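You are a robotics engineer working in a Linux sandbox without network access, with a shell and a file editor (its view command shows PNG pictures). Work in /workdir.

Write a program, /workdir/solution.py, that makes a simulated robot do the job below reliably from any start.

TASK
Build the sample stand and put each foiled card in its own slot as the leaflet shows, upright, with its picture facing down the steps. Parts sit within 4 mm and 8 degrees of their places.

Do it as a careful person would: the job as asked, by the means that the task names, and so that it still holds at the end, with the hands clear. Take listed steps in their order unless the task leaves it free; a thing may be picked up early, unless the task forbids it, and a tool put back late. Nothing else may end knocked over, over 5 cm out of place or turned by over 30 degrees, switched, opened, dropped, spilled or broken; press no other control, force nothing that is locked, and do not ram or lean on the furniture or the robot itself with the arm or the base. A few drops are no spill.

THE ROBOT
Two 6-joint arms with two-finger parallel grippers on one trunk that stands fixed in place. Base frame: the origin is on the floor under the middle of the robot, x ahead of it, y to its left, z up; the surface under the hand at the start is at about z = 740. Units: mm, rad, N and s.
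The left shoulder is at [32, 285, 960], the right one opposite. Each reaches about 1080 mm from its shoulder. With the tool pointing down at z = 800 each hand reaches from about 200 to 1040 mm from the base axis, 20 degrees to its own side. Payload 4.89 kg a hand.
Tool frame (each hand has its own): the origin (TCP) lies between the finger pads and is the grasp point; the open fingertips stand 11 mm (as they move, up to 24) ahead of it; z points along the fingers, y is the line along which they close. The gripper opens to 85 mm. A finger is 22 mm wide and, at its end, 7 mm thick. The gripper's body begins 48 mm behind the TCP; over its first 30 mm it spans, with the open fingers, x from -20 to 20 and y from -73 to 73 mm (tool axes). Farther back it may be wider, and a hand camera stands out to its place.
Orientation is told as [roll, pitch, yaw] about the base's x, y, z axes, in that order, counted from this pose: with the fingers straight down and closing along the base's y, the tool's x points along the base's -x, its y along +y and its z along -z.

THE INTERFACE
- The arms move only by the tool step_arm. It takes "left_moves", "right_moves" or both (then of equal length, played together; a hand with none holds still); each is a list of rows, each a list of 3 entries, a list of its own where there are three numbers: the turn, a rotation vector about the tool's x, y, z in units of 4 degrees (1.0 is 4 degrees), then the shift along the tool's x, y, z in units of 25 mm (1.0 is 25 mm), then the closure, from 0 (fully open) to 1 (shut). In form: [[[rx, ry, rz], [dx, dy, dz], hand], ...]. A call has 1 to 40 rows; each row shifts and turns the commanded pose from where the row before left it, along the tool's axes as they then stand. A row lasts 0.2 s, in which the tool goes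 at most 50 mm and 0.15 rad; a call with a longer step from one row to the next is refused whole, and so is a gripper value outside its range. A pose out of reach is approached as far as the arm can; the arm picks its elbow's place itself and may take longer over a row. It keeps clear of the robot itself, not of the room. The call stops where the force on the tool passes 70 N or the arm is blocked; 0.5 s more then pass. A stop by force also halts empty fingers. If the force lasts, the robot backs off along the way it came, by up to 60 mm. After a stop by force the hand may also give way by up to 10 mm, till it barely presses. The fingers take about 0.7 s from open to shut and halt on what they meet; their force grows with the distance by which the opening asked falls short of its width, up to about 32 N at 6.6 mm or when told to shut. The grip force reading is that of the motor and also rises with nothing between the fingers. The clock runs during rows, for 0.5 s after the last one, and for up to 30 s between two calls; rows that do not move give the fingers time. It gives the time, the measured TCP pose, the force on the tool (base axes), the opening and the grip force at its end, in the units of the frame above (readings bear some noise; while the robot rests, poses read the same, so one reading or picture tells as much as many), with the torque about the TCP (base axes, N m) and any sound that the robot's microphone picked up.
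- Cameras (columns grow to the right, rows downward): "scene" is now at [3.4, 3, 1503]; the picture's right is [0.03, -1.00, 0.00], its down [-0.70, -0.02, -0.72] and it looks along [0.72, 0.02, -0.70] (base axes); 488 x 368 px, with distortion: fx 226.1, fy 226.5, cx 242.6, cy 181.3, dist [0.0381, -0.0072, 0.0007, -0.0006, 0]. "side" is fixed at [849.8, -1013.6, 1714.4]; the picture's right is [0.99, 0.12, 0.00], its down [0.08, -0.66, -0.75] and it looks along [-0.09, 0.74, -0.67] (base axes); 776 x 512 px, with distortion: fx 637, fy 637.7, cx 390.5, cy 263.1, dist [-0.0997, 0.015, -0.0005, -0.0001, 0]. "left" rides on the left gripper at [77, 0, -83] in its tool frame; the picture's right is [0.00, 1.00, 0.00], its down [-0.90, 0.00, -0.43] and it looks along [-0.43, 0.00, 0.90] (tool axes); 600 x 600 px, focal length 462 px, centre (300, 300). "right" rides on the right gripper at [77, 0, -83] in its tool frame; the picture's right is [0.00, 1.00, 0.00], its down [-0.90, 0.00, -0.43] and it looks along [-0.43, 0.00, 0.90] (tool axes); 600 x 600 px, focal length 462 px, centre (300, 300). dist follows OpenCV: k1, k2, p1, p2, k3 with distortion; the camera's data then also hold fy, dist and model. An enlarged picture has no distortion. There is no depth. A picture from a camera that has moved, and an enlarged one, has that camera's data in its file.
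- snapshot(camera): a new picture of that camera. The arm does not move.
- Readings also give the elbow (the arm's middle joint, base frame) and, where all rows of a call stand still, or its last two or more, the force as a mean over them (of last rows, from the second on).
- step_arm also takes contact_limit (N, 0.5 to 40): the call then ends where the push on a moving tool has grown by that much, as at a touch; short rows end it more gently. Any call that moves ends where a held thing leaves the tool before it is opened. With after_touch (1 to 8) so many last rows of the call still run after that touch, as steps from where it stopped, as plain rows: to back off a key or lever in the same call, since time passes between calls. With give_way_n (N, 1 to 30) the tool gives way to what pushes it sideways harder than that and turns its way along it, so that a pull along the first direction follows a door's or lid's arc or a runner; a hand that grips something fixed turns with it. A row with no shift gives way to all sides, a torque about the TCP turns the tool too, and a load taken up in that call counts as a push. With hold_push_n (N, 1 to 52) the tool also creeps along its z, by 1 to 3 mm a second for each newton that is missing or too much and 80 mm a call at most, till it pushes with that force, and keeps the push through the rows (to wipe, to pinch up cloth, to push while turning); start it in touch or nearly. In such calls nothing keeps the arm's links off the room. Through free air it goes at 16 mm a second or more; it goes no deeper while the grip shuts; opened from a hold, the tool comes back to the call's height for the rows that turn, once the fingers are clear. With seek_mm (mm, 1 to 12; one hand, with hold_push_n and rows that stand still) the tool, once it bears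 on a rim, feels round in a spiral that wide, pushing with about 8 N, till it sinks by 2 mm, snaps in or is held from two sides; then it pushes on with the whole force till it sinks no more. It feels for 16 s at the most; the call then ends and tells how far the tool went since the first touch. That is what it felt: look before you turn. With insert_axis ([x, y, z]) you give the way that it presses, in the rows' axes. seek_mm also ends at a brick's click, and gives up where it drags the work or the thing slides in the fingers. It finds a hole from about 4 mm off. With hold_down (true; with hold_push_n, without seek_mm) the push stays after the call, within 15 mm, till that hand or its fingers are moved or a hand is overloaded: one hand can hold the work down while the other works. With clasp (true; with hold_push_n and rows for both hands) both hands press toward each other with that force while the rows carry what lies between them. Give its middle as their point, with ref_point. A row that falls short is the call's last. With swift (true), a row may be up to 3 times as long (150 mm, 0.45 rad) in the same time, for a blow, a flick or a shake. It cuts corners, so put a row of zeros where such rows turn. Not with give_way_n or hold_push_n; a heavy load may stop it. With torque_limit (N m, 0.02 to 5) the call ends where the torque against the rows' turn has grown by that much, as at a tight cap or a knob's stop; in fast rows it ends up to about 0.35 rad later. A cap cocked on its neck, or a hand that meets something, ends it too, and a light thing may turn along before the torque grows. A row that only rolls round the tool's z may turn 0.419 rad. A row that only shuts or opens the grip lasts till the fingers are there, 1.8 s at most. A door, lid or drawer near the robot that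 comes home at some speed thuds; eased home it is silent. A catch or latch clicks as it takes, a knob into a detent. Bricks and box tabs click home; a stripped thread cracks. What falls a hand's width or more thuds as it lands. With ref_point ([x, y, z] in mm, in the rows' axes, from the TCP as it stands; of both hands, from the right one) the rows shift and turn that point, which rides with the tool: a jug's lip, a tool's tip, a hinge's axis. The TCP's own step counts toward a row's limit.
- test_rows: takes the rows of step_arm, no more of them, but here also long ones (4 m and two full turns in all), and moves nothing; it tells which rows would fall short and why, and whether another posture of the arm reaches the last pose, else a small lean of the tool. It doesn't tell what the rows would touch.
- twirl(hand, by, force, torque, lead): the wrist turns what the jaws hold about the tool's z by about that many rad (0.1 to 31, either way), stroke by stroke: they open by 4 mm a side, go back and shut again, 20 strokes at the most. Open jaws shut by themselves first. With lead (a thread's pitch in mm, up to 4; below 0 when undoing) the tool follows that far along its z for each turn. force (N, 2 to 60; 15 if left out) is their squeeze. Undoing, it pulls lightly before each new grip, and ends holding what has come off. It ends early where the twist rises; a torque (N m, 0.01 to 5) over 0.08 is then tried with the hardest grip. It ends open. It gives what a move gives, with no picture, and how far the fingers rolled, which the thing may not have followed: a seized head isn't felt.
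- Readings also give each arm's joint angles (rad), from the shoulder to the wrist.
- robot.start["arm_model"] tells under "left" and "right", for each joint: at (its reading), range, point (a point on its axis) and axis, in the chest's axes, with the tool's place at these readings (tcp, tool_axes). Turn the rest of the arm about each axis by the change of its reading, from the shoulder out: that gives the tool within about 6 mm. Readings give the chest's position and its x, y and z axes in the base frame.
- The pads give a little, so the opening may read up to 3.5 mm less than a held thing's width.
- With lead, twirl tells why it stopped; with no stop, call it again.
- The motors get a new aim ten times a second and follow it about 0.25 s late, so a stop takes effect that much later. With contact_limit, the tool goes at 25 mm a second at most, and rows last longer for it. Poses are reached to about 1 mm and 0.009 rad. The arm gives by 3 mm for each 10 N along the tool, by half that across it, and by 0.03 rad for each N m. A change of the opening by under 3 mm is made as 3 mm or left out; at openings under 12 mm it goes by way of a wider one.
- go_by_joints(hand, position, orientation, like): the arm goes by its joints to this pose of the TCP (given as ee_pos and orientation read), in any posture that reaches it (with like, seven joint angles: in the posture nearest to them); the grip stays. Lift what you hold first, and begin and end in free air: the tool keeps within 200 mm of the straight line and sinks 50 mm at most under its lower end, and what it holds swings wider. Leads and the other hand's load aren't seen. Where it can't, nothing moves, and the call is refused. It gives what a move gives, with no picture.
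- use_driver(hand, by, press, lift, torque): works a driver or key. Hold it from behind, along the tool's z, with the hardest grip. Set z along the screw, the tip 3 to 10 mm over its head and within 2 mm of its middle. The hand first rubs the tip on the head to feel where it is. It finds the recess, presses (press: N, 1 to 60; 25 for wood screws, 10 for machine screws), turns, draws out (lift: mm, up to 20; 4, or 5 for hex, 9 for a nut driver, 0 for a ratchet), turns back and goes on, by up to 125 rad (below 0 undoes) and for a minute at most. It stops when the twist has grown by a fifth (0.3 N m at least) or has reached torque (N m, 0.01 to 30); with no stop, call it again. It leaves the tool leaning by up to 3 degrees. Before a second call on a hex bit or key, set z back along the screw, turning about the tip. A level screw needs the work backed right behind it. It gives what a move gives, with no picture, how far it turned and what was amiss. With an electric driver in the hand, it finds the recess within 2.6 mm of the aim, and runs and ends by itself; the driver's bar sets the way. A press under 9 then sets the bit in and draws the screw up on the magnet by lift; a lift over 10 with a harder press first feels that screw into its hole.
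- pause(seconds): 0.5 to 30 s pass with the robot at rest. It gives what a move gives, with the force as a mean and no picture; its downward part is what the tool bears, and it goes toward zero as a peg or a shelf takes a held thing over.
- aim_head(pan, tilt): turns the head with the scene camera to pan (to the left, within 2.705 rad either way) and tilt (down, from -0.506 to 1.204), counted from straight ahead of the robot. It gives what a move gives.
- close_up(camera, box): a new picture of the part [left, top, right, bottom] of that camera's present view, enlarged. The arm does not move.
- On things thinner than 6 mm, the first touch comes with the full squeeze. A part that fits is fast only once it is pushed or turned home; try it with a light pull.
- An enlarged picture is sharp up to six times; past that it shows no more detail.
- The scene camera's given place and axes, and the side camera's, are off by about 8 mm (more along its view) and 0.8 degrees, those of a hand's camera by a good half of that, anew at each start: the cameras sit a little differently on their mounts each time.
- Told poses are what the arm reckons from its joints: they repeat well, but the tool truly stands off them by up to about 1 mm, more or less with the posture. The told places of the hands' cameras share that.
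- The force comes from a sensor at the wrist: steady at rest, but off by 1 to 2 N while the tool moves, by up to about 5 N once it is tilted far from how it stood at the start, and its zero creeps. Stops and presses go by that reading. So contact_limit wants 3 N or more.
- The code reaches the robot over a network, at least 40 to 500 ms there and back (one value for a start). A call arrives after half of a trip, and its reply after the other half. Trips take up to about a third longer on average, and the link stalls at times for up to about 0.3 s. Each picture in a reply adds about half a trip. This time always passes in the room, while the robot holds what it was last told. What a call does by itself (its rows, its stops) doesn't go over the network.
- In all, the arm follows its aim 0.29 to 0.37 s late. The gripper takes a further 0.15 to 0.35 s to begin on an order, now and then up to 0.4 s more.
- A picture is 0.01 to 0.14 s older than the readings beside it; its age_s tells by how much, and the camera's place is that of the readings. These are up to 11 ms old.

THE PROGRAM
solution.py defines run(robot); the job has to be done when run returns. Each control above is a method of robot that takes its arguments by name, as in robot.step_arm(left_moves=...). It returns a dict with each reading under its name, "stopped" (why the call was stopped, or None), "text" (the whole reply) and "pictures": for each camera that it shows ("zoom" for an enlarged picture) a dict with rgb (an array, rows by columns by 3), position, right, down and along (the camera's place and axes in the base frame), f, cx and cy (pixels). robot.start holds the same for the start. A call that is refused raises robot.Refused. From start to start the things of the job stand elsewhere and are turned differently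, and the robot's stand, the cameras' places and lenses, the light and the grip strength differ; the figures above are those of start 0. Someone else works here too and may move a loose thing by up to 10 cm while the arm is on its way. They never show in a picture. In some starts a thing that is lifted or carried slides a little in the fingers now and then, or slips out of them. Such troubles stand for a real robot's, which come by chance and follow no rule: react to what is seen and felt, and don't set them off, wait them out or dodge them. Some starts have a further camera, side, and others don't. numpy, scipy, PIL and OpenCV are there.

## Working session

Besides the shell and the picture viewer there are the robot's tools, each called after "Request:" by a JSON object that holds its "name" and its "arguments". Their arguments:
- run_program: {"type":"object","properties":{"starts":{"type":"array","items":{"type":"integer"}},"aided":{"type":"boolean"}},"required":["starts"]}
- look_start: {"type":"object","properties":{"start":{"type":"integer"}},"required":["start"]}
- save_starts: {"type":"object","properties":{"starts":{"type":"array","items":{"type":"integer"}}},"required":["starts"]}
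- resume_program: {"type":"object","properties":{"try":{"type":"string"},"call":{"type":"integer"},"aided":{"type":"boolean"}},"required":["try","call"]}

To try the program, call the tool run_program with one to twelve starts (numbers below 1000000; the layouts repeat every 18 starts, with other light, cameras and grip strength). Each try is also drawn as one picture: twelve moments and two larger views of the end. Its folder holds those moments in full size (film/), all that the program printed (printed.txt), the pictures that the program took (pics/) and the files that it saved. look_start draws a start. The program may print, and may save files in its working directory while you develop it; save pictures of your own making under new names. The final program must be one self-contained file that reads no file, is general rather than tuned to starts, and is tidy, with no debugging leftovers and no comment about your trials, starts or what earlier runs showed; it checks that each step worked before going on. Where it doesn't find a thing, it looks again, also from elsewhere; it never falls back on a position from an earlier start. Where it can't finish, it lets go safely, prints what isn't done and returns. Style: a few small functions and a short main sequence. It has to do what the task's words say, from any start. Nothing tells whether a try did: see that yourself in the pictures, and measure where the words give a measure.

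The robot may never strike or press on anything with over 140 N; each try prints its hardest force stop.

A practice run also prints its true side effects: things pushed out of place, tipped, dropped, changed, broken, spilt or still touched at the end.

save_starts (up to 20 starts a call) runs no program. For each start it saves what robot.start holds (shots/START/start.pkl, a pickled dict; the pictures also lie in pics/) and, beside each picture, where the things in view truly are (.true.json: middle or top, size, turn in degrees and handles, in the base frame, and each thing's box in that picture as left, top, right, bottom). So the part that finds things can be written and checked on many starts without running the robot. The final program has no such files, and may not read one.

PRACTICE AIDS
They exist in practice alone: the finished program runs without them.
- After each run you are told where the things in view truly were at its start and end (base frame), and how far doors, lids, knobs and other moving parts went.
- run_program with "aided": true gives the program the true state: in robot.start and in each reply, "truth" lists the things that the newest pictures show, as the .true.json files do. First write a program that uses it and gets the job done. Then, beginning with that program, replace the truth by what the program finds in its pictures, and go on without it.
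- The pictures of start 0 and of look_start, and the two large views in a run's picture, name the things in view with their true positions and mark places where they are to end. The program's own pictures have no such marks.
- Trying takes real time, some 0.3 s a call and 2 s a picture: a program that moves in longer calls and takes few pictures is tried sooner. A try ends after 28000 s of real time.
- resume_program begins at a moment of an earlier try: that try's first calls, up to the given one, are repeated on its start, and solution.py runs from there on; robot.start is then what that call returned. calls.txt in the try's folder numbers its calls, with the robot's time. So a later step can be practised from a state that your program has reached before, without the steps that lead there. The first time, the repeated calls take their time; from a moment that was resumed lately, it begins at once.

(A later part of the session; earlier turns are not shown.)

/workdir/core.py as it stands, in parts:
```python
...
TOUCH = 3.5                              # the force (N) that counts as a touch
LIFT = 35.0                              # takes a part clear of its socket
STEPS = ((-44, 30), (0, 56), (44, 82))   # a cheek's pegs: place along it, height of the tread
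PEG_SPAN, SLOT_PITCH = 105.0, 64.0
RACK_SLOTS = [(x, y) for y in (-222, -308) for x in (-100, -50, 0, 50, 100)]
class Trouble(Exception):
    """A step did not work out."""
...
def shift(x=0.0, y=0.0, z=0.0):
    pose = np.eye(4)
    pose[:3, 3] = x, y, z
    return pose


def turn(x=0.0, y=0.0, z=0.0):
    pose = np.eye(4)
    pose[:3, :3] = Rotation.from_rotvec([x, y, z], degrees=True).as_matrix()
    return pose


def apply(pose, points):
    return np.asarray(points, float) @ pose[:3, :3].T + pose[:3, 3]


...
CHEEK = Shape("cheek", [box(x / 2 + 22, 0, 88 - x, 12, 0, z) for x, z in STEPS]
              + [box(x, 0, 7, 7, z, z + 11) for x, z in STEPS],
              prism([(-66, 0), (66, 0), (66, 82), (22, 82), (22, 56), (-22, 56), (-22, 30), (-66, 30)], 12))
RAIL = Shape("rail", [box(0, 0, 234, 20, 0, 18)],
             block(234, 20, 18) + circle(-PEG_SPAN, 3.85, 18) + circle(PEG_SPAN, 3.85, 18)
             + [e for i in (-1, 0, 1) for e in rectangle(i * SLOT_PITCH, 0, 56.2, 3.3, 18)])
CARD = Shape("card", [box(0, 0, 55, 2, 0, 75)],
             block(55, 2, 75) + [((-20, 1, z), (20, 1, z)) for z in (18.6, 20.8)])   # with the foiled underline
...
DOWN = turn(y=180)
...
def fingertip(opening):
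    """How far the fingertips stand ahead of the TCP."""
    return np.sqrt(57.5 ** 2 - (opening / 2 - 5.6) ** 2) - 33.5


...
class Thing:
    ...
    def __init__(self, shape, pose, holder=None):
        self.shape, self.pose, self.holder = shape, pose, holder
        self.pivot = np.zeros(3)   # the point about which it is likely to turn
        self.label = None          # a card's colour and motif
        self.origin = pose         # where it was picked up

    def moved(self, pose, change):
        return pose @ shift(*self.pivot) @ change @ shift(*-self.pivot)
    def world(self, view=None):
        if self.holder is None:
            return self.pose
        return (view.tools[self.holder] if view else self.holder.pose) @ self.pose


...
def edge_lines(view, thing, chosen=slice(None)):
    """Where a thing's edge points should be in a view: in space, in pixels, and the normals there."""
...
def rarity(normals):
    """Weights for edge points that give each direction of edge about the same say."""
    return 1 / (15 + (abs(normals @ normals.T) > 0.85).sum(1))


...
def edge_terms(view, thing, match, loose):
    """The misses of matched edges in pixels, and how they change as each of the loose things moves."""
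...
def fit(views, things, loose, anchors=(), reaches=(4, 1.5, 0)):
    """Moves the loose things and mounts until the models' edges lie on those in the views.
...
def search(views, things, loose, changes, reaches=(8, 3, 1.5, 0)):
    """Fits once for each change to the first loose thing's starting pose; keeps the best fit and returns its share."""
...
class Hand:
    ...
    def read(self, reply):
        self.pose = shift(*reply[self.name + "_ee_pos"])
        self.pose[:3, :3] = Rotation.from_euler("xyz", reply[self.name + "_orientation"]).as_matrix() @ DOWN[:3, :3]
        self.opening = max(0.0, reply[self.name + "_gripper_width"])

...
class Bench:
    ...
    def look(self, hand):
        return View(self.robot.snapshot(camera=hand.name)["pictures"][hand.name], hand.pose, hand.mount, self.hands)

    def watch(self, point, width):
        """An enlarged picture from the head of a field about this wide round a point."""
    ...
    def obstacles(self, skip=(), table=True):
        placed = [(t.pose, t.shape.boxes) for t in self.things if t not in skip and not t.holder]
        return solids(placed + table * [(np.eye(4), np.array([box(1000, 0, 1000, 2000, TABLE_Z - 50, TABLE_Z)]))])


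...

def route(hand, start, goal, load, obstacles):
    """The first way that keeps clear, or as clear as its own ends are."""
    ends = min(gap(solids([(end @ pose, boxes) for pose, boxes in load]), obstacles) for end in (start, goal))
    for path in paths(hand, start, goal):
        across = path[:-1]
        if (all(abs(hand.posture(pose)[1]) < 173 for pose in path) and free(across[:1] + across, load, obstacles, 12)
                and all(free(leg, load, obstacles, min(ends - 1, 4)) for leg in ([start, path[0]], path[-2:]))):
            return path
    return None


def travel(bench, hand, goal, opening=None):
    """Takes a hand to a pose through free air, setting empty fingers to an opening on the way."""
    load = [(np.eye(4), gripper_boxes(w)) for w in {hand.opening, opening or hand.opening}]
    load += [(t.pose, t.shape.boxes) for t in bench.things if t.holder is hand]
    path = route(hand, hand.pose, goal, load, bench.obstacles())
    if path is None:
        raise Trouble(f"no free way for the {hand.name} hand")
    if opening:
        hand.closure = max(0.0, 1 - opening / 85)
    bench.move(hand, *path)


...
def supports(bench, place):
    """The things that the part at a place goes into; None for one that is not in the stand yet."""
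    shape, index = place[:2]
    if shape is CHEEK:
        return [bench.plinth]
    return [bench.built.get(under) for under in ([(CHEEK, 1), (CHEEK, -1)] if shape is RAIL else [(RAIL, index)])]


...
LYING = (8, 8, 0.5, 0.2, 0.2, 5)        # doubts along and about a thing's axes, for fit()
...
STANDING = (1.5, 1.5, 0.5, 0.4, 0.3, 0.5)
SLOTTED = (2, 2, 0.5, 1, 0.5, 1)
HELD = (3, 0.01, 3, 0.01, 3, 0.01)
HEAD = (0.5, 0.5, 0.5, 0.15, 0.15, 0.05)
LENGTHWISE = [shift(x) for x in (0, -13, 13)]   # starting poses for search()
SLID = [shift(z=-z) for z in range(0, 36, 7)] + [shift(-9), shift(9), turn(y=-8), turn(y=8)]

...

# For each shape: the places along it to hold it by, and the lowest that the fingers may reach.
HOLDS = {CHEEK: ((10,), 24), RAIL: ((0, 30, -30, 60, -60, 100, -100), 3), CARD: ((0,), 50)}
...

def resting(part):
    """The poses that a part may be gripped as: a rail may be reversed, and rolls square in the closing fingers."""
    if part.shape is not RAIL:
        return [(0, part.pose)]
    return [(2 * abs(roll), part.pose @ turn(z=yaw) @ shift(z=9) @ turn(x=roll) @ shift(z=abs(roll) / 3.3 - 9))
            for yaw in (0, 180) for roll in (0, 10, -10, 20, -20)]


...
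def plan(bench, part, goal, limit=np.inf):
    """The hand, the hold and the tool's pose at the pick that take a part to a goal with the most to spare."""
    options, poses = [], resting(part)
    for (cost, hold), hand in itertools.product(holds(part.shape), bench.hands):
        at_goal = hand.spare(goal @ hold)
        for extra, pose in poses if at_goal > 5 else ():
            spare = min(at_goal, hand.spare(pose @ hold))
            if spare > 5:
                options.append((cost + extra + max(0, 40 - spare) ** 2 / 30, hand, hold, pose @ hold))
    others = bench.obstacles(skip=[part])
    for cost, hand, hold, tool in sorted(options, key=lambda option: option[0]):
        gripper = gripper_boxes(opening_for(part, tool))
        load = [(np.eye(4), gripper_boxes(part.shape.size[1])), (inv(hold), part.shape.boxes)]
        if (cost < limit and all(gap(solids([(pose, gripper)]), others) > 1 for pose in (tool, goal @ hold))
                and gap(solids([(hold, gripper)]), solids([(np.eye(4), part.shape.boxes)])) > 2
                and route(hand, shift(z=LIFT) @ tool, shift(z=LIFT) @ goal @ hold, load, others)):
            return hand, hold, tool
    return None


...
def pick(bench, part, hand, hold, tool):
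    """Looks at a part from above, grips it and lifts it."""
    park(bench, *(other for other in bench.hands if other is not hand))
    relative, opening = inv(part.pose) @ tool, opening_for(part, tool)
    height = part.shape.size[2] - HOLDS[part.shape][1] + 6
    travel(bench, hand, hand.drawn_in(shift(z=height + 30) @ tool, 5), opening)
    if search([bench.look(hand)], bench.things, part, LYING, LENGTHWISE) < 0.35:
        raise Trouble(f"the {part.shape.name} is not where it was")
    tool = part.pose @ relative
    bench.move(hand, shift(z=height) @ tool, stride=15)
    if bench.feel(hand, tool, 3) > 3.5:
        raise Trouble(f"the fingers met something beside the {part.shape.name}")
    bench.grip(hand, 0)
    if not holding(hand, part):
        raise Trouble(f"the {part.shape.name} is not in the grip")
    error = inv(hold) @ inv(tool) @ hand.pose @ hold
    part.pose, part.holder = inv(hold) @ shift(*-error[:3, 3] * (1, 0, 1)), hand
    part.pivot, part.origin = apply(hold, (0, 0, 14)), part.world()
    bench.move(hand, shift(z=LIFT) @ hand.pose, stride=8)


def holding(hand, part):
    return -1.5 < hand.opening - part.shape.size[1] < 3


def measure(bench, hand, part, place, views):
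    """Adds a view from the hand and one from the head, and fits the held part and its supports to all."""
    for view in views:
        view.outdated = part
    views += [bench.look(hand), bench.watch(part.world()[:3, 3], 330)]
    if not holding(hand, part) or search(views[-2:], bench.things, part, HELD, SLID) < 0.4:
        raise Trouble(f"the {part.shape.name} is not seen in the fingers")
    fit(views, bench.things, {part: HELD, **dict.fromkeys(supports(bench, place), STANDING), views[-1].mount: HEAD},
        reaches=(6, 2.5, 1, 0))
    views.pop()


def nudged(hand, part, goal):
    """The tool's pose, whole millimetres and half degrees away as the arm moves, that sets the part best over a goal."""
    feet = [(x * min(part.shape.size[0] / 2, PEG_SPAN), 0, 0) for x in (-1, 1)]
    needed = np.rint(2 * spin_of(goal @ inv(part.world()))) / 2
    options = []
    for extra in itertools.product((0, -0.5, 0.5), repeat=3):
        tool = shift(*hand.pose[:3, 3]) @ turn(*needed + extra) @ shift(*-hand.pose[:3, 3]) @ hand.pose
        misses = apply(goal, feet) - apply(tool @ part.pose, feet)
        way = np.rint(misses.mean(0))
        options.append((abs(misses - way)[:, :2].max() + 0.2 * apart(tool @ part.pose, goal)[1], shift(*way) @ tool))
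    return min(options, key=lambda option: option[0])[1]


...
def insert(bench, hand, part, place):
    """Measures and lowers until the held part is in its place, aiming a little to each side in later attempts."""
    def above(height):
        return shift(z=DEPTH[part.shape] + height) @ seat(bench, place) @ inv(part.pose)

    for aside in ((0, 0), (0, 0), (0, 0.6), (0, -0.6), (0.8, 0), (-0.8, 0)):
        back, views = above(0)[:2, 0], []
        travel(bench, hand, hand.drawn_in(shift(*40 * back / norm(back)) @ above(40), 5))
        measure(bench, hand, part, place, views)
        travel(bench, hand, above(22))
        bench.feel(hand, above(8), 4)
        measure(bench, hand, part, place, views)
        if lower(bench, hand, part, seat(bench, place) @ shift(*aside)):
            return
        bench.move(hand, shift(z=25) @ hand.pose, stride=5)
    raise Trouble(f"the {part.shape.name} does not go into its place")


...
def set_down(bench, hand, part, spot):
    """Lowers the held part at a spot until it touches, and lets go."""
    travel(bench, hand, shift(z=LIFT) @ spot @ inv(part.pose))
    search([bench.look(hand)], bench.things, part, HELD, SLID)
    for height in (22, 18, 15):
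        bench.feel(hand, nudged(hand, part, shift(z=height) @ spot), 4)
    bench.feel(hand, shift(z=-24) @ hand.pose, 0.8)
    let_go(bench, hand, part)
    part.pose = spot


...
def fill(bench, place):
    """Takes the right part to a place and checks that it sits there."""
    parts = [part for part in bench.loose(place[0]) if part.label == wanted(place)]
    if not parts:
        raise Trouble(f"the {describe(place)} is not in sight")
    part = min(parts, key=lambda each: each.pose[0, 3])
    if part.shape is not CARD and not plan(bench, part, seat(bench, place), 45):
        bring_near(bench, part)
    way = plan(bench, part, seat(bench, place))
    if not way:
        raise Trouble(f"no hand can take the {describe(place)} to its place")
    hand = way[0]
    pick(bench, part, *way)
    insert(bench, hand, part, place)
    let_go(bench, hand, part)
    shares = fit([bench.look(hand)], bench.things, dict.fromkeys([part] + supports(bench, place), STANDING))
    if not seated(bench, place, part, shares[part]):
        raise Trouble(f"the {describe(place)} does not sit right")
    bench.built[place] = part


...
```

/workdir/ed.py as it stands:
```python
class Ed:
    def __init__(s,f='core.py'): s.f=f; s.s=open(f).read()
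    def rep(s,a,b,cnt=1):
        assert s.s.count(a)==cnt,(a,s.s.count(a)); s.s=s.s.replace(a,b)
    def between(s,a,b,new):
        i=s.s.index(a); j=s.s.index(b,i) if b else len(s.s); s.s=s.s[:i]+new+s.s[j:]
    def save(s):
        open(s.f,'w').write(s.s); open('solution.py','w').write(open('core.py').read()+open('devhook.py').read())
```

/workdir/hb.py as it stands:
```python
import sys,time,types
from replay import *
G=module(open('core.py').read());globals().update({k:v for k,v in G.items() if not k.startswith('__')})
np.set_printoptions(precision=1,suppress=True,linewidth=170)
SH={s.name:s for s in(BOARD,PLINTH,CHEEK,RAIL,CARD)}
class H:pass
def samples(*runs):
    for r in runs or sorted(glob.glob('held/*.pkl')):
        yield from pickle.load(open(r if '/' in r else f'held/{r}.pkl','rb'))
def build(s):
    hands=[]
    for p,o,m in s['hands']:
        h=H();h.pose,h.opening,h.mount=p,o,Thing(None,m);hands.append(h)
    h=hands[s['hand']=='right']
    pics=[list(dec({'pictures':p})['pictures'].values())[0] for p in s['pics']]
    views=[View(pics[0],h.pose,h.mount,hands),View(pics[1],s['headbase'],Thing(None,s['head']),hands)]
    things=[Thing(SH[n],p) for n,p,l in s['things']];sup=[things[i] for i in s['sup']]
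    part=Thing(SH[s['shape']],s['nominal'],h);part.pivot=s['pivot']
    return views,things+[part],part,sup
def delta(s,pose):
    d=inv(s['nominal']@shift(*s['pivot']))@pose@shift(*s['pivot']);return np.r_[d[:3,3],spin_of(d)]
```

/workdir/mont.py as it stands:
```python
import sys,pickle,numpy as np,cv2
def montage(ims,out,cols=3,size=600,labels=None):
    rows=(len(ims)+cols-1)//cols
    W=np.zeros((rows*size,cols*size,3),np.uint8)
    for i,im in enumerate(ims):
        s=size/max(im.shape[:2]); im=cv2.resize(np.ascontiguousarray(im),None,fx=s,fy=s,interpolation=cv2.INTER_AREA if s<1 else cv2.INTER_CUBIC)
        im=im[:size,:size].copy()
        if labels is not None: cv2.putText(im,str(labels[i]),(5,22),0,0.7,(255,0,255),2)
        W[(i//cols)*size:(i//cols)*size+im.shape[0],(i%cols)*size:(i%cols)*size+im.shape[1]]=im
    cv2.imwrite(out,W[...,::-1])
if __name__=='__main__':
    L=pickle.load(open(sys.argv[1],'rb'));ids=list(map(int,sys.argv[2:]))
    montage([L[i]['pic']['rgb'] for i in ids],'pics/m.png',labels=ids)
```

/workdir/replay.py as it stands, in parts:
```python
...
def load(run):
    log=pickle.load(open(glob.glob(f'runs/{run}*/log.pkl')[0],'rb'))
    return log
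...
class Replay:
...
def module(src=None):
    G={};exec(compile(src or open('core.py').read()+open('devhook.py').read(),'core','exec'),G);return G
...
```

View /workdir/pics/m.png

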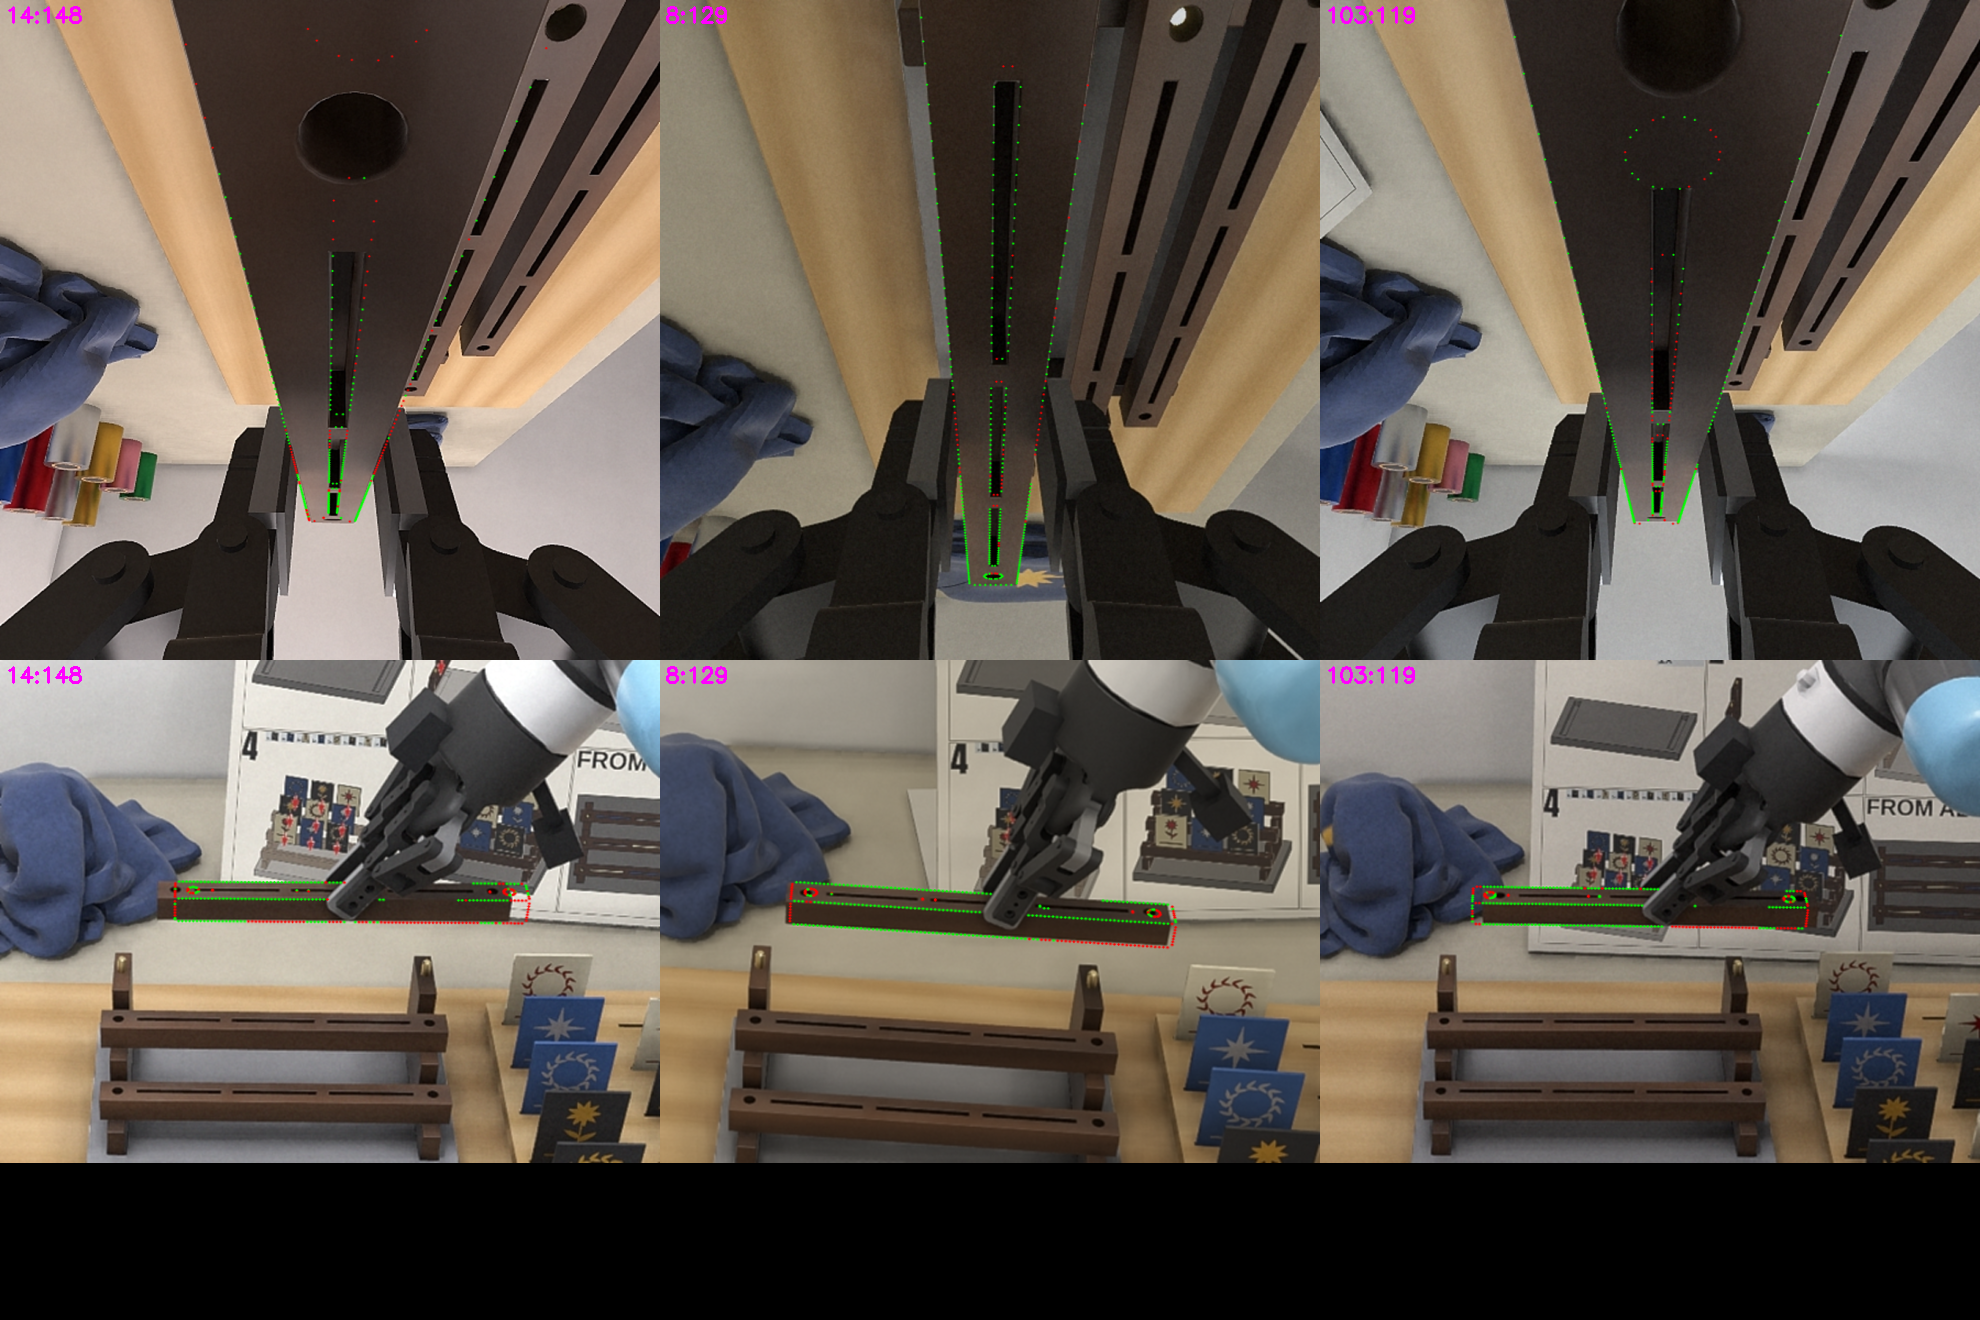

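```bash
cd /workdir && python3 - <<'E'
from ed import Ed
e=Ed()
e.rep('''    return chosen[good], (pixels + normals * found[:, None])[good], normals[good], gate''',
'''    return chosen[good], (pixels + normals * found[:, None])[good], normals[good], peak[pick][good], gate''')
e.rep('which points have one, where, and its normal.','which points have one, where, its normal and strength.')
e.rep('chosen, found, normals, _ = match','chosen, found, normals = match[:3]')
e.rep('slack * match[3] / 3','slack * match[4] / 3')
e.between('        weights = rarity(edge_lines(view','    return {t: hits[t]','''        weights = rarity(edge_lines(view, thing, chosen)[2])
        borne_out = (abs(edge_terms(view, thing, match, loose)[0]) < 1) * np.clip((match[3] - LO) / HI, 0, 1)
        hits[thing] += weights[np.isin(chosen, match[0])] @ borne_out
        totals[thing] += weights.sum()
''')
e.rep('CELL = 2.0','LO, HI = 2.5, 6\nCELL = 2.0')
e.save()
E
cat > th5.py <<'E'
from hb import *
import multiprocessing as mp
cv2.setNumThreads(1)
TRUE={'8:129':(12.2,-6.7),'102:141':(.6,-19),'101:34':(.6,-6),'103:299':(22.6,0),'105:142':(-11.5,0)}
def job(s):
    tag='%s:%d'%(s['run'][9:],s['n']);views,things,part,sup=build(s)
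    things=[t for t in things if norm(t.world()[:3,3]-part.world()[:3,3])<200]
    ref=delta(s,s['after'])[[0,2]];ref=np.array(TRUE.get(tag,ref))
    p0=s['nominal']@shift(ref[0],0,ref[1]);out=[]
    HD=HELD if s['shape']=='card' else (3,.1,3,.2,3,.1)
    for lo,hi in ((0,.1),(2.5,4),(3,8)):
        G['LO'],G['HI']=lo,hi;res=[]
        for x,z in itertools.product((0,-10,10),(0,10,-10,20)):
            part.pose=p0@shift(x,0,z);views[1].mount.pose=s['head']
            sh=fit(views,things,{part:HD,views[1].mount:HEAD},reaches=(6,2.5,1,0))[part];d=delta(s,part.pose)[[0,2]]-ref
            res.append((sh,norm(d)))
        res=np.array(res);t=res[:,1]<3.5
        out.append((res[0,0],res[t,0].max(initial=0)-res[~t,0].max(initial=0),t.mean()))
    return tag,s['shape'],np.array(out)
S=[s for s in samples() if s['n']<=s['picked']+8 and s['first']]
S=[s for k,s in enumerate(S) if s['shape']!='card' or k%2 or s['n'] in (141,299,142,337)]
with mp.Pool(2) as p: R=p.map(job,S,1)
np.set_printoptions(precision=2)
for sh in ('cheek','rail','card'):
    A=np.array([r[2] for r in R if r[1]==sh]);print(sh,'share min/med',A[:,:,0].min(0),np.median(A[:,:,0],0),'margin min/10%/med',*np.percentile(A[:,:,1],[0,10,50],axis=0),'conv',A[:,0,2].mean().round(2))
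for r in R:
    if r[2][1,1]<.1: print(r[0],r[1],r[2][:,0],r[2][:,1])
E
OMP_NUM_THREADS=1 timeout 570 python3 th5.py
```

```text
cheek share min/med [0.55 0.52 0.5 ] [0.86 0.83 0.79] margin min/10%/med [0.04 0.02 0.03] [0.11 0.11 0.11] [0.21 0.22 0.24] conv 0.34
rail share min/med [0.81 0.79 0.76] [0.92 0.92 0.91] margin min/10%/med [0.02 0.03 0.03] [0.05 0.05 0.06] [0.25 0.27 0.28] conv 0.25
card share min/med [0.64 0.63 0.61] [0.86 0.86 0.82] margin min/10%/med [0.   0.02 0.02] [0.03 0.03 0.04] [0.09 0.1  0.1 ] conv 0.1
14:54 cheek [0.87 0.84 0.78] [0.05 0.04 0.03]
14:148 rail [0.89 0.89 0.88] [0.02 0.05 0.06]
14:169 card [0.85 0.85 0.82] [0.05 0.08 0.09]
14:253 card [0.85 0.82 0.79] [0.09 0.08 0.09]
14:337 card [0.64 0.63 0.61] [0.03 0.04 0.05]
2:232 card [0.9  0.87 0.84] [0.07 0.07 0.07]
2:316 card [0.76 0.76 0.76] [0.05 0.07 0.12]
2:337 card [0.89 0.85 0.84] [0.02 0.03 0.04]
5:205 card [0.86 0.84 0.8 ] [0.05 0.04 0.02]
8:183 card [0.88 0.88 0.86] [0.06 0.08 0.1 ]
8:267 card [0.86 0.86 0.83] [0.04 0.04 0.06]
101:163 card [0.86 0.86 0.86] [0.03 0.05 0.05]
101:247 card [0.84 0.84 0.82] [0.03 0.05 0.05]
102:56 cheek [0.91 0.9  0.89] [0.04 0.02 0.04]
103:76 rail [0.89 0.88 0.87] [0.04 0.04 0.05]
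103:257 card [0.81 0.8  0.79] [0.09 0.08 0.09]
105:142 card [0.88 0.87 0.83] [0.02 0.02 0.02]
105:196 card [0.83 0.82 0.82] [0.   0.03 0.05]
105:238 card [0.85 0.84 0.81] [0.03 0.03 0.04]
105:280 card [0.91 0.9  0.88] [0.04 0.03 0.04]
106:180 card [0.87 0.87 0.82] [0.04 0.04 0.02]
5:80 rail [0.89 0.89 0.88] [0.05 0.05 0.05]
5:101 rail [0.87 0.86 0.85] [0.03 0.03 0.03]
5:194 card [0.92 0.9  0.86] [0.08 0.1  0.11]
```

```bash
cd /workdir && python3 - <<'E'
from ed import Ed
s=open('th5.py').read()
s=s.replace("    for lo,hi in ((0,.1),(2.5,4),(3,8)):\n        G['LO'],G['HI']=lo,hi;res=[]","""    G['LO'],G['HI']=3,6
    fit(views,things,{**dict.fromkeys(sup,STANDING),views[1].mount:HEAD},reaches=(6,2.5,1))
    for reaches in ((6,2.5,1,0),(8,3,0)):
        res=[]""").replace(";views[1].mount.pose=s['head']","").replace("{part:HD,views[1].mount:HEAD},reaches=(6,2.5,1,0)","{part:HD},reaches=reaches").replace("r[2][1,1]<.1","r[2][:,1].min()<.1")
open('th5.py','w').write(s)
E
OMP_NUM_THREADS=1 timeout 570 python3 th5.py
```

```text
Traceback (most recent call last):
  File "/workdir/th5.py", line 24, in <module>
    with mp.Pool(2) as p: R=p.map(job,S,1)
                            ~~~~~^^^^^^^^^
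multiprocessing.pool.MaybeEncodingError: Error sending result: '<multiprocessing.pool.ExceptionWithTraceback object at 0x7fc8ab9e38c0>'. Reason: 'PicklingError("Can't pickle <class 'Thing'>: attribute lookup Thing on builtins failed")'
```

```bash
cd /workdir && sed -i 's/\[:3,3\])<200\]/[:3,3])<200 or t in sup]/' th5.py && OMP_NUM_THREADS=1 timeout 570 python3 th5.py
```

```text
cheek share min/med [0.5  0.48] [0.8  0.79] margin min/10%/med [0.01 0.  ] [0.09 0.08] [0.29 0.22] conv 0.36
rail share min/med [0.59 0.6 ] [0.88 0.87] margin min/10%/med [0.05 0.07] [0.2  0.15] [0.29 0.28] conv 0.19
card share min/med [0.57 0.59] [0.81 0.81] margin min/10%/med [0.06 0.13] [0.15 0.19] [0.26 0.28] conv 0.18
14:33 cheek [0.55 0.55] [0.25 0.08]
14:54 cheek [0.77 0.77] [0.01 0.  ]
14:148 rail [0.59 0.6 ] [0.05 0.07]
14:337 card [0.57 0.59] [0.06 0.2 ]
2:33 cheek [0.5  0.49] [0.03 0.17]
2:169 rail [0.62 0.62] [0.1  0.09]
101:163 card [0.82 0.84] [0.07 0.28]
102:56 cheek [0.81 0.81] [0.1  0.03]
```

```bash
cd /workdir && python3 - <<'E'
from ed import Ed
e=Ed()
e.rep('np.clip((match[3] - LO) / HI, 0, 1)','np.clip(match[3] / 6 - 0.5, 0, 1)')
e.rep('LO, HI = 2.5, 6\n','')
e.rep('''HELD = (3, 0.01, 3, 0.01, 3, 0.01)
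''','''HELD = (3, 0.1, 3, 0.2, 3, 0.1)
SLIDING = (3, 0.01, 3, 0.01, 3, 0.01)
''')
e.rep('SLID = [shift(z=-z) for z in range(0, 36, 7)] + [shift(-9), shift(9), turn(y=-8), turn(y=8)]',
 'SLID = [shift(x, 0, -z) for z in range(0, 40, 8) for x in (0, -9, 9)[:3 if z < 10 else 1]] + [turn(y=-8), turn(y=8)]')
e.rep('''        self.origin = pose         # where it was picked up
''','''        self.origin = pose         # where it was picked up
        self.grasped = None        # how it lay in the fingers then
''')
e.between('# For each shape: the places along','def resting(','''# For each shape the places (x, z) that the fingertips may reach down to, the best first.
HOLDS = {CHEEK: [(10, 24)], RAIL: [(x, 3) for x in (0, 30, -30, 60, -60, 100, -100)], CARD: [(0, 30), (0, 40), (0, 50)]}


def holds(shape):
    """Tool poses in a shape's frame that hold it by its flat sides, each with how awkward it is."""
    for (x, z), lean, yaw in itertools.product(HOLDS[shape], np.arange(-45, 46, 7.5), (0, 180)):
        tips = shift(x, 0, z + 10 * abs(np.sin(np.radians(lean))))
        yield (norm(np.subtract((x, z), HOLDS[shape][0])) ** 2 / 150 + max(lean, -2 * lean) / 3,
               tips @ turn(z=yaw) @ turn(y=-lean) @ DOWN @ shift(z=-fingertip(shape.size[1])))


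''')
e.rep('''    height = part.shape.size[2] - HOLDS[part.shape][1] + 6
''','''    height = part.shape.size[2] - HOLDS[part.shape][0][1] + 6
''')
e.rep('''    if search([bench.look(hand)], bench.things, part, LYING, LENGTHWISE) < 0.35:
        raise''','''    views = [bench.look(hand)]
    if (fit(views, bench.things, {part: SLOTTED}, reaches=(1.5, 0))[part] if part.shape is CARD
            else search(views, bench.things, {part: LYING}, LENGTHWISE)) < 0.35:
        raise''')
e.rep('''    part.pivot, part.origin = apply(hold, (0, 0, 14)), part.world()
''','''    part.pivot, part.origin, part.grasped = apply(hold, (0, 0, 14)), part.world(), part.pose
''')
e.between('def measure(','def nudged(','''def glance(bench, hand, part):
    return [bench.look(hand), bench.watch(part.world()[:3, 3], 330)]


def find_in_fingers(bench, hand, part, views):
    """Finds how far a held part has slid or turned since it was gripped."""
    part.pose = part.grasped
    if not holding(hand, part) or search(views, bench.things, {part: SLIDING}, SLID, (8, 3, 0)) < 0.35:
        raise Trouble(f"the {part.shape.name} is not seen in the fingers")


def measure(bench, hand, part, place, earlier):
    """Fits the held part and its supports to new views and to the hand's earlier ones; returns the hand's views."""
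    views = earlier + glance(bench, hand, part)
    stand = {**dict.fromkeys(supports(bench, place), STANDING), views[-1].mount: HEAD}
    fit(views, bench.things, stand, reaches=(6, 2.5, 1))
    if not earlier:
        find_in_fingers(bench, hand, part, views)
    fit(views, bench.things, {part: HELD, **stand}, reaches=(0.7, 0) if part.shape is CARD else (2, 0.7, 0))
    views[-2].outdated = part
    return views[:-1]


''')
e.rep('''        back, views = above(0)[:2, 0], []
''','''        back = above(0)[:2, 0]
''')
e.rep('''        measure(bench, hand, part, place, views)
        travel(bench, hand, above(22))''','''        views = measure(bench, hand, part, place, [])
        travel(bench, hand, above(22))''')
e.rep('''    search([bench.look(hand)], bench.things, part, HELD, SLID)
''','''    find_in_fingers(bench, hand, part, glance(bench, hand, part))
''')
e.rep('''    shares = fit([bench.look(hand)], bench.things, dict.fromkeys([part] + supports(bench, place), STANDING))
''','''    views = glance(bench, hand, part)
    loose = {**dict.fromkeys([part] + supports(bench, place), STANDING), views[-1].mount: HEAD}
    shares = fit(views, bench.things, loose, reaches=(2.5, 1, 0))
''')
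e.rep('''def route(hand, start, goal, load, obstacles):
    """The first way that keeps clear, or as clear as its own ends are."""
''','''def route(hand, start, goal, load, obstacles, sag=0):
    """The first way that keeps clear, or as clear as its own ends are, with room for the load to sag on the way across."""
''')
e.rep('''        across = path[:-1]
''','''        across = [shift(z=-sag) @ pose for pose in path[:-1]]
''')
e.rep('''def travel(bench, hand, goal, opening=None):''','''def travel(bench, hand, goal, opening=None, sag=0):''')
e.rep('''path = route(hand, hand.pose, goal, load, bench.obstacles())''','''path = route(hand, hand.pose, goal, load, bench.obstacles(), sag)''')
e.rep('''shift(z=LIFT) @ goal @ hold, load, others)):''','''shift(z=LIFT) @ goal @ hold, load, others, SAG)):''')
e.rep('''@ above(40), 5))
''','''@ above(40), 5), sag=SAG)
''')
e.rep('''travel(bench, hand, shift(z=LIFT) @ spot @ inv(part.pose))''','''travel(bench, hand, shift(z=LIFT + 15) @ spot @ inv(part.pose), sag=SAG)''')
e.rep('''LIFT = 35.0                              # takes a part clear of its socket
''','''LIFT = 35.0                              # takes a part clear of its socket
SAG = 20.0                               # room for a carried part to slide down in the fingers
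''')
e.save()
E
cat tplan.py | head -40; cat tcal.py
```

```text
"""plans the whole job on the true layouts, without the robot"""
from replay import *
import json,time
G=module();globals().update(G)
for i in map(int,sys.argv[1:]):
    st=pickle.load(open(f'shots/{i}/start.pkl','rb'))
    th={(t['name'],tuple(t['centre'])):t for f in glob.glob(f'shots/{i}/pics/*.true.json') for t in json.load(open(f))['things']}
    class R: start=st
    b=Bench(R)
    ch=sorted(k[1] for k in th if 'cheek' in k[0]);B=shift(ch[0][0]+83,ch[0][1]-330,740)
    b.board=Thing(BOARD,B);b.plinth=Thing(PLINTH,B@shift(10,-20,12));b.things=[b.board,b.plinth]+[Thing(CHEEK,shift(*c[:2],752)) for c in ch]
    for k,t in th.items():
        if 'rail' in k[0]: b.things.append(Thing(RAIL,shift(*k[1][:2],752)@turn(z=t['yaw']) if t['tilt']<5 else shift(973,140.1,748.5)@turn(z=-83.56)@turn(y=2.36)@turn(x=-19)))
    labs=[('black','wreath'),('black','flower'),('blue','wreath'),('blue','star'),('cream','wreath'),('blue','flower'),('cream','flower'),('black','star'),('cream','star')]
    for (x,y),l in zip(RACK_SLOTS,labs):
        c=Thing(CARD,B@shift(x,y,12)@turn(z=90));c.label=l;b.things.append(c)
    out=[];t0=time.time()
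    for place in PLACES:
        parts=[t for t in b.loose(place[0]) if t.shape is not CARD or t.label==LEAFLET[place[1]][place[2]]]
        part=min(parts,key=lambda t:t.pose[0,3]);goal=seat(b,place)
        try:
            way=_plan(b,part,goal,45)
            if not way:
                for spot in itertools.islice(free_spots(b,part),8):
                    way=_plan(b,part,spot)
                    if way: out.append('[stage %s]'%(spot[:2,3],));break
                else: raise Trouble
            hand,hold,tool=way
            lean=np.degrees(np.arcsin(-hold[2,0]));cross=np.degrees(np.arcsin(abs(tool[2,1])))
            out.append('%s%+.0f%s%s(%d)'%(hand.name[0],lean,'x%.0f'%cross if cross>1 else '','@%.0f'%apply(hold,(0,0,24))[0] if part.shape is RAIL else '',min(hand.spare(tool),hand.spare(goal@hold))))
        except Trouble: out.append('FAIL')
        part.pose=goal;b.built[place]=part
    print(i,B[:2,3],' '.join(out),'%.0fs'%(time.time()-t0))
import sys,time
from replay import *
G=module(open('core.py').read());globals().update({k:v for k,v in G.items() if not k.startswith('__')})
np.set_printoptions(precision=2,suppress=True,linewidth=170)
rng=np.random.default_rng(1)
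def setup(run,name):
    log=load(run);hands=[Hand(log[0][2],n) for n in('left','right')];h=hands[name=='right'];views=[]
    ids=[i for i,l in enumerate(log[:22]) if l[0]=='snapshot' and l[1]['camera']==name][:3]
    for i in ids:
        for x in hands:x.read(log[i-1][2])
        views.append(View(dec(log[i][2])['pictures'][name],h.pose,h.mount,hands))
    side=h.side
    guess=views[1].base@inv(shift(-130,side*40,230)@DOWN)
    return h,views,shift(*guess[:2,3],752)@turn(z=heading(guess[:2,0]))
if __name__=='__main__':
  for run in sys.argv[1:]:
    for name in('left','right'):
        h,views,guess=setup(run,name);out=[]
        for k in range(3):
            t0=time.process_time()
            h.mount.pose=HAND_CAMERA;plinth=Thing(PLINTH,guess@shift(*rng.uniform(-15,15,2)*(k>0))@turn(z=rng.uniform(-1.5,1.5)*(k>0)))
            pads=Thing(OPEN_PADS,np.eye(4),h)
            loose={plinth:(30,30,.01,.02,.02,4),h.mount:(4,4,6,.6,.6,.6)}
            search(views,[plinth],loose,[shift(x,y) for x in(0,-24,24) for y in(0,-24,24)],(20,12,6,3))
            s0=search(views,[plinth],loose,[shift(x,y) for x,y in((0,0),(-7,0),(7,0),(0,-7),(0,7))],(6,3,1.5,0));m0=(inv(HAND_CAMERA)@h.mount.pose)[:3,3]
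            s=fit(views,[plinth,pads],{plinth:(3,3,1,.02,.02,1),h.mount:(2,2,2,.4,.4,.4)},[pads],(4,2,1,0))
            if k==0: out.append('%.2f %s pads %.2f'%(s0,np.round(m0,1),s[pads]))
            s=s[plinth]
            d=inv(HAND_CAMERA)@h.mount.pose
            out.append('%.2f %s z%.1f'%(s,np.round(d[:3,3],1),plinth.pose[2,3]))
        print(run,name,' | '.join(out),'%.1fs'%(time.process_time()-t0),flush=True)
```

```bash
cd /workdir && export OMP_NUM_THREADS=1 && ls shots | tr '\n' ' '; (timeout 560 python3 tplan.py 0 2 5 8 11 14 17 12 > /tmp/plan.txt 2>&1 &) ; cat > tsurv.py <<'E'
import sys,io,contextlib,re
from replay import *
cv2.setNumThreads(1)
for run in sys.argv[1:]:
    G=module();rb=Replay(load(run));G['_cur'][0]=rb;buf=io.StringIO()
    with contextlib.redirect_stdout(buf):
        try:G['_survey'](G['Bench'](rb))
        except End:print('END')
        except G['Trouble'] as t:print('TROUBLE',t)
    out=[]
    for l in buf.getvalue().splitlines():
        m=re.search(r'(fit|search)\((\d+) views\) (\w+) (\d\.\d\d)',l)
        if m: out.append('%s%s:%s'%(m[1][0],m[3][:2],m[4][1:] if m[4][0]=='0' else '1')+(' ['+l.split('|')[1].strip()+']' if m[3]=='card' else ''))
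        elif 'END' in l or 'TROUBLE' in l: out.append(l)
    print(run,' '.join(out),flush=True)
E
timeout 560 python3 tsurv.py 010_start101 010_start102 010_start103 010_start105 010_start106 010_start5; cat /tmp/plan.txt
```

```text
0 1 10 1000 1001 1002 1003 1004 1005 1006 1007 11 12 13 14 15 16 17 2 3 4 5 6 7 8 9 010_start101 fbo:.55 spl:.94 spl:.94 fpl:.94 spl:.92 spl:.92 fpl:.91 fbo:.76 fca:.90 [0.90 0.92 0.96 0.75 0.80 0.90 0.78 0.88 0.88 0.07] fca:.00 fch:.92 sch:.93 fch:.89 sch:.94 fra:.91 sra:.91 fra:.99 sra:.99 fra:.92 sra:.92 fca:.00
010_start102 fbo:.50 spl:.93 spl:.93 fpl:.93 spl:.91 spl:.91 fpl:.91 fbo:.78 fca:.71 [0.71 0.83 0.94 0.96 0.82 0.85 0.85 0.85 0.84 0.23] fca:.00 fch:.85 sch:.85 fch:.89 sch:.85 fra:.88 sra:.88 fra:.89 sra:.89 fra:.92 sra:.88 fca:.00
010_start103 fbo:.52 spl:.88 spl:.91 fpl:.91 spl:.94 spl:.94 fpl:.94 fbo:.85 fca:.89 [0.89 0.90 0.95 0.78 0.89 0.87 0.81 0.97 0.77 0.15] fca:.00 fch:.91 sch:.90 fch:.92 sch:.92 fra:.84 sra:.84 fra:.84 sra:.84 fra:.89 sra:.89 fca:.00
010_start105 fbo:.56 spl:.89 spl:.92 fpl:.91 spl:.83 spl:.86 fpl:.86 fbo:.74 fca:.85 [0.85 0.84 0.78 0.78 0.89 0.89 0.79 0.77 0.65 0.31] fca:.00 fch:.90 sch:.90 fch:.84 sch:.84 fra:.81 sra:.81 fra:.77 sra:.77 fra:.87 sra:.88 fca:.00
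010_start106 fbo:.66 spl:.93 spl:.96 fpl:.96 spl:.90 spl:.89 fpl:.90 fbo:.71 fca:.79 [0.79 0.89 0.90 0.98 0.92 0.82 0.87 0.83 0.85 0.06] fca:.00 fch:.92 sch:.92 fch:.95 sch:.95 fra:.86 sra:.85 fra:.82 sra:.82 fra:.95 sra:.96 fca:.00
010_start5 fbo:.58 spl:.92 spl:.95 fpl:.95 spl:.93 spl:.94 fpl:.95 fbo:.83 fca:.91 [0.91 0.91 0.83 0.96 0.82 0.93 0.86 0.94 0.86 0.26] fca:.00 fch:.92 sch:.92 fch:.95 sch:.95 fra:.92 sra:.92 fra:.95 sra:.96 fra:.48 sra:.91 fca:.00
0 [803. -25.] l+23(44) l+0(72) l+0@0(66) l+8@-0(43) r+23@0(66) r+0(73) r+0(104) r+0(132) r+8(48) r+0(55) r+0(86) r+23(36) r+15(44) r+0(39) 2s
2 [853. -25.] l+38(44) l+8(59) l+8@-0(43) l+23@-0(33) r+38@0(41) r+0(31) r+0(55) r+0(87) r+23(36) r+30(25) r+0(40) r+45(28) r+38(35) r+30(38) 2s
5 [803. -25.] l+23(44) l+0(72) l+0@0(66) r+15@0(50) l+23@-0(33) r+0(73) r+0(104) r+0(132) r+8(48) r+0(55) r+0(86) r+23(36) r+15(44) r+0(39) 2s
8 [803. -25.] l+23(43) l+0(72) l+0@0(66) l+8@-0(43) [stage [783. 195.]] l+45@0(-131) r+0(73) r+0(104) r+0(132) r+8(48) r+0(55) r+0(86) r+23(36) r+15(44) r+0(39) 2s
11 [803.  25.] l+15(50) l+0(78) l+0@0(92) l+0@0(49) r+15x10@0(18) r+0(46) r+0(80) r+0(111) r+15(43) r+0(37) r+0(66) r+30(32) r+23(41) r+8(35) 2s
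14 [853. -25.] l+38(44) l+8(59) r+0@0(67) l+23@-0(33) [stage [833. 195.]] r+8x20@-60(7) r+0(31) r+0(55) r+0(87) r+23(36) r+30(26) r+0(40) r+45(28) r+38(35) r+30(38) 2s
17 [803. -25.] l+23(43) l+0(72) l+0@0(66) l+8@-0(43) r+23@0(37) r+0(73) r+0(104) r+0(132) r+8(48) r+0(55) r+0(86) r+23(36) r+15(44) r+0(39) 3s
12 [853. -75.] r+38(37) l+8(37) l+15@-0(36) r+23@0(32) r+23@0(32) r+0(55) r+0(64) r+0(104) r+15(40) r+23(24) r+0(57) r+38(32) r+30(35) r+23(38) 2s
```

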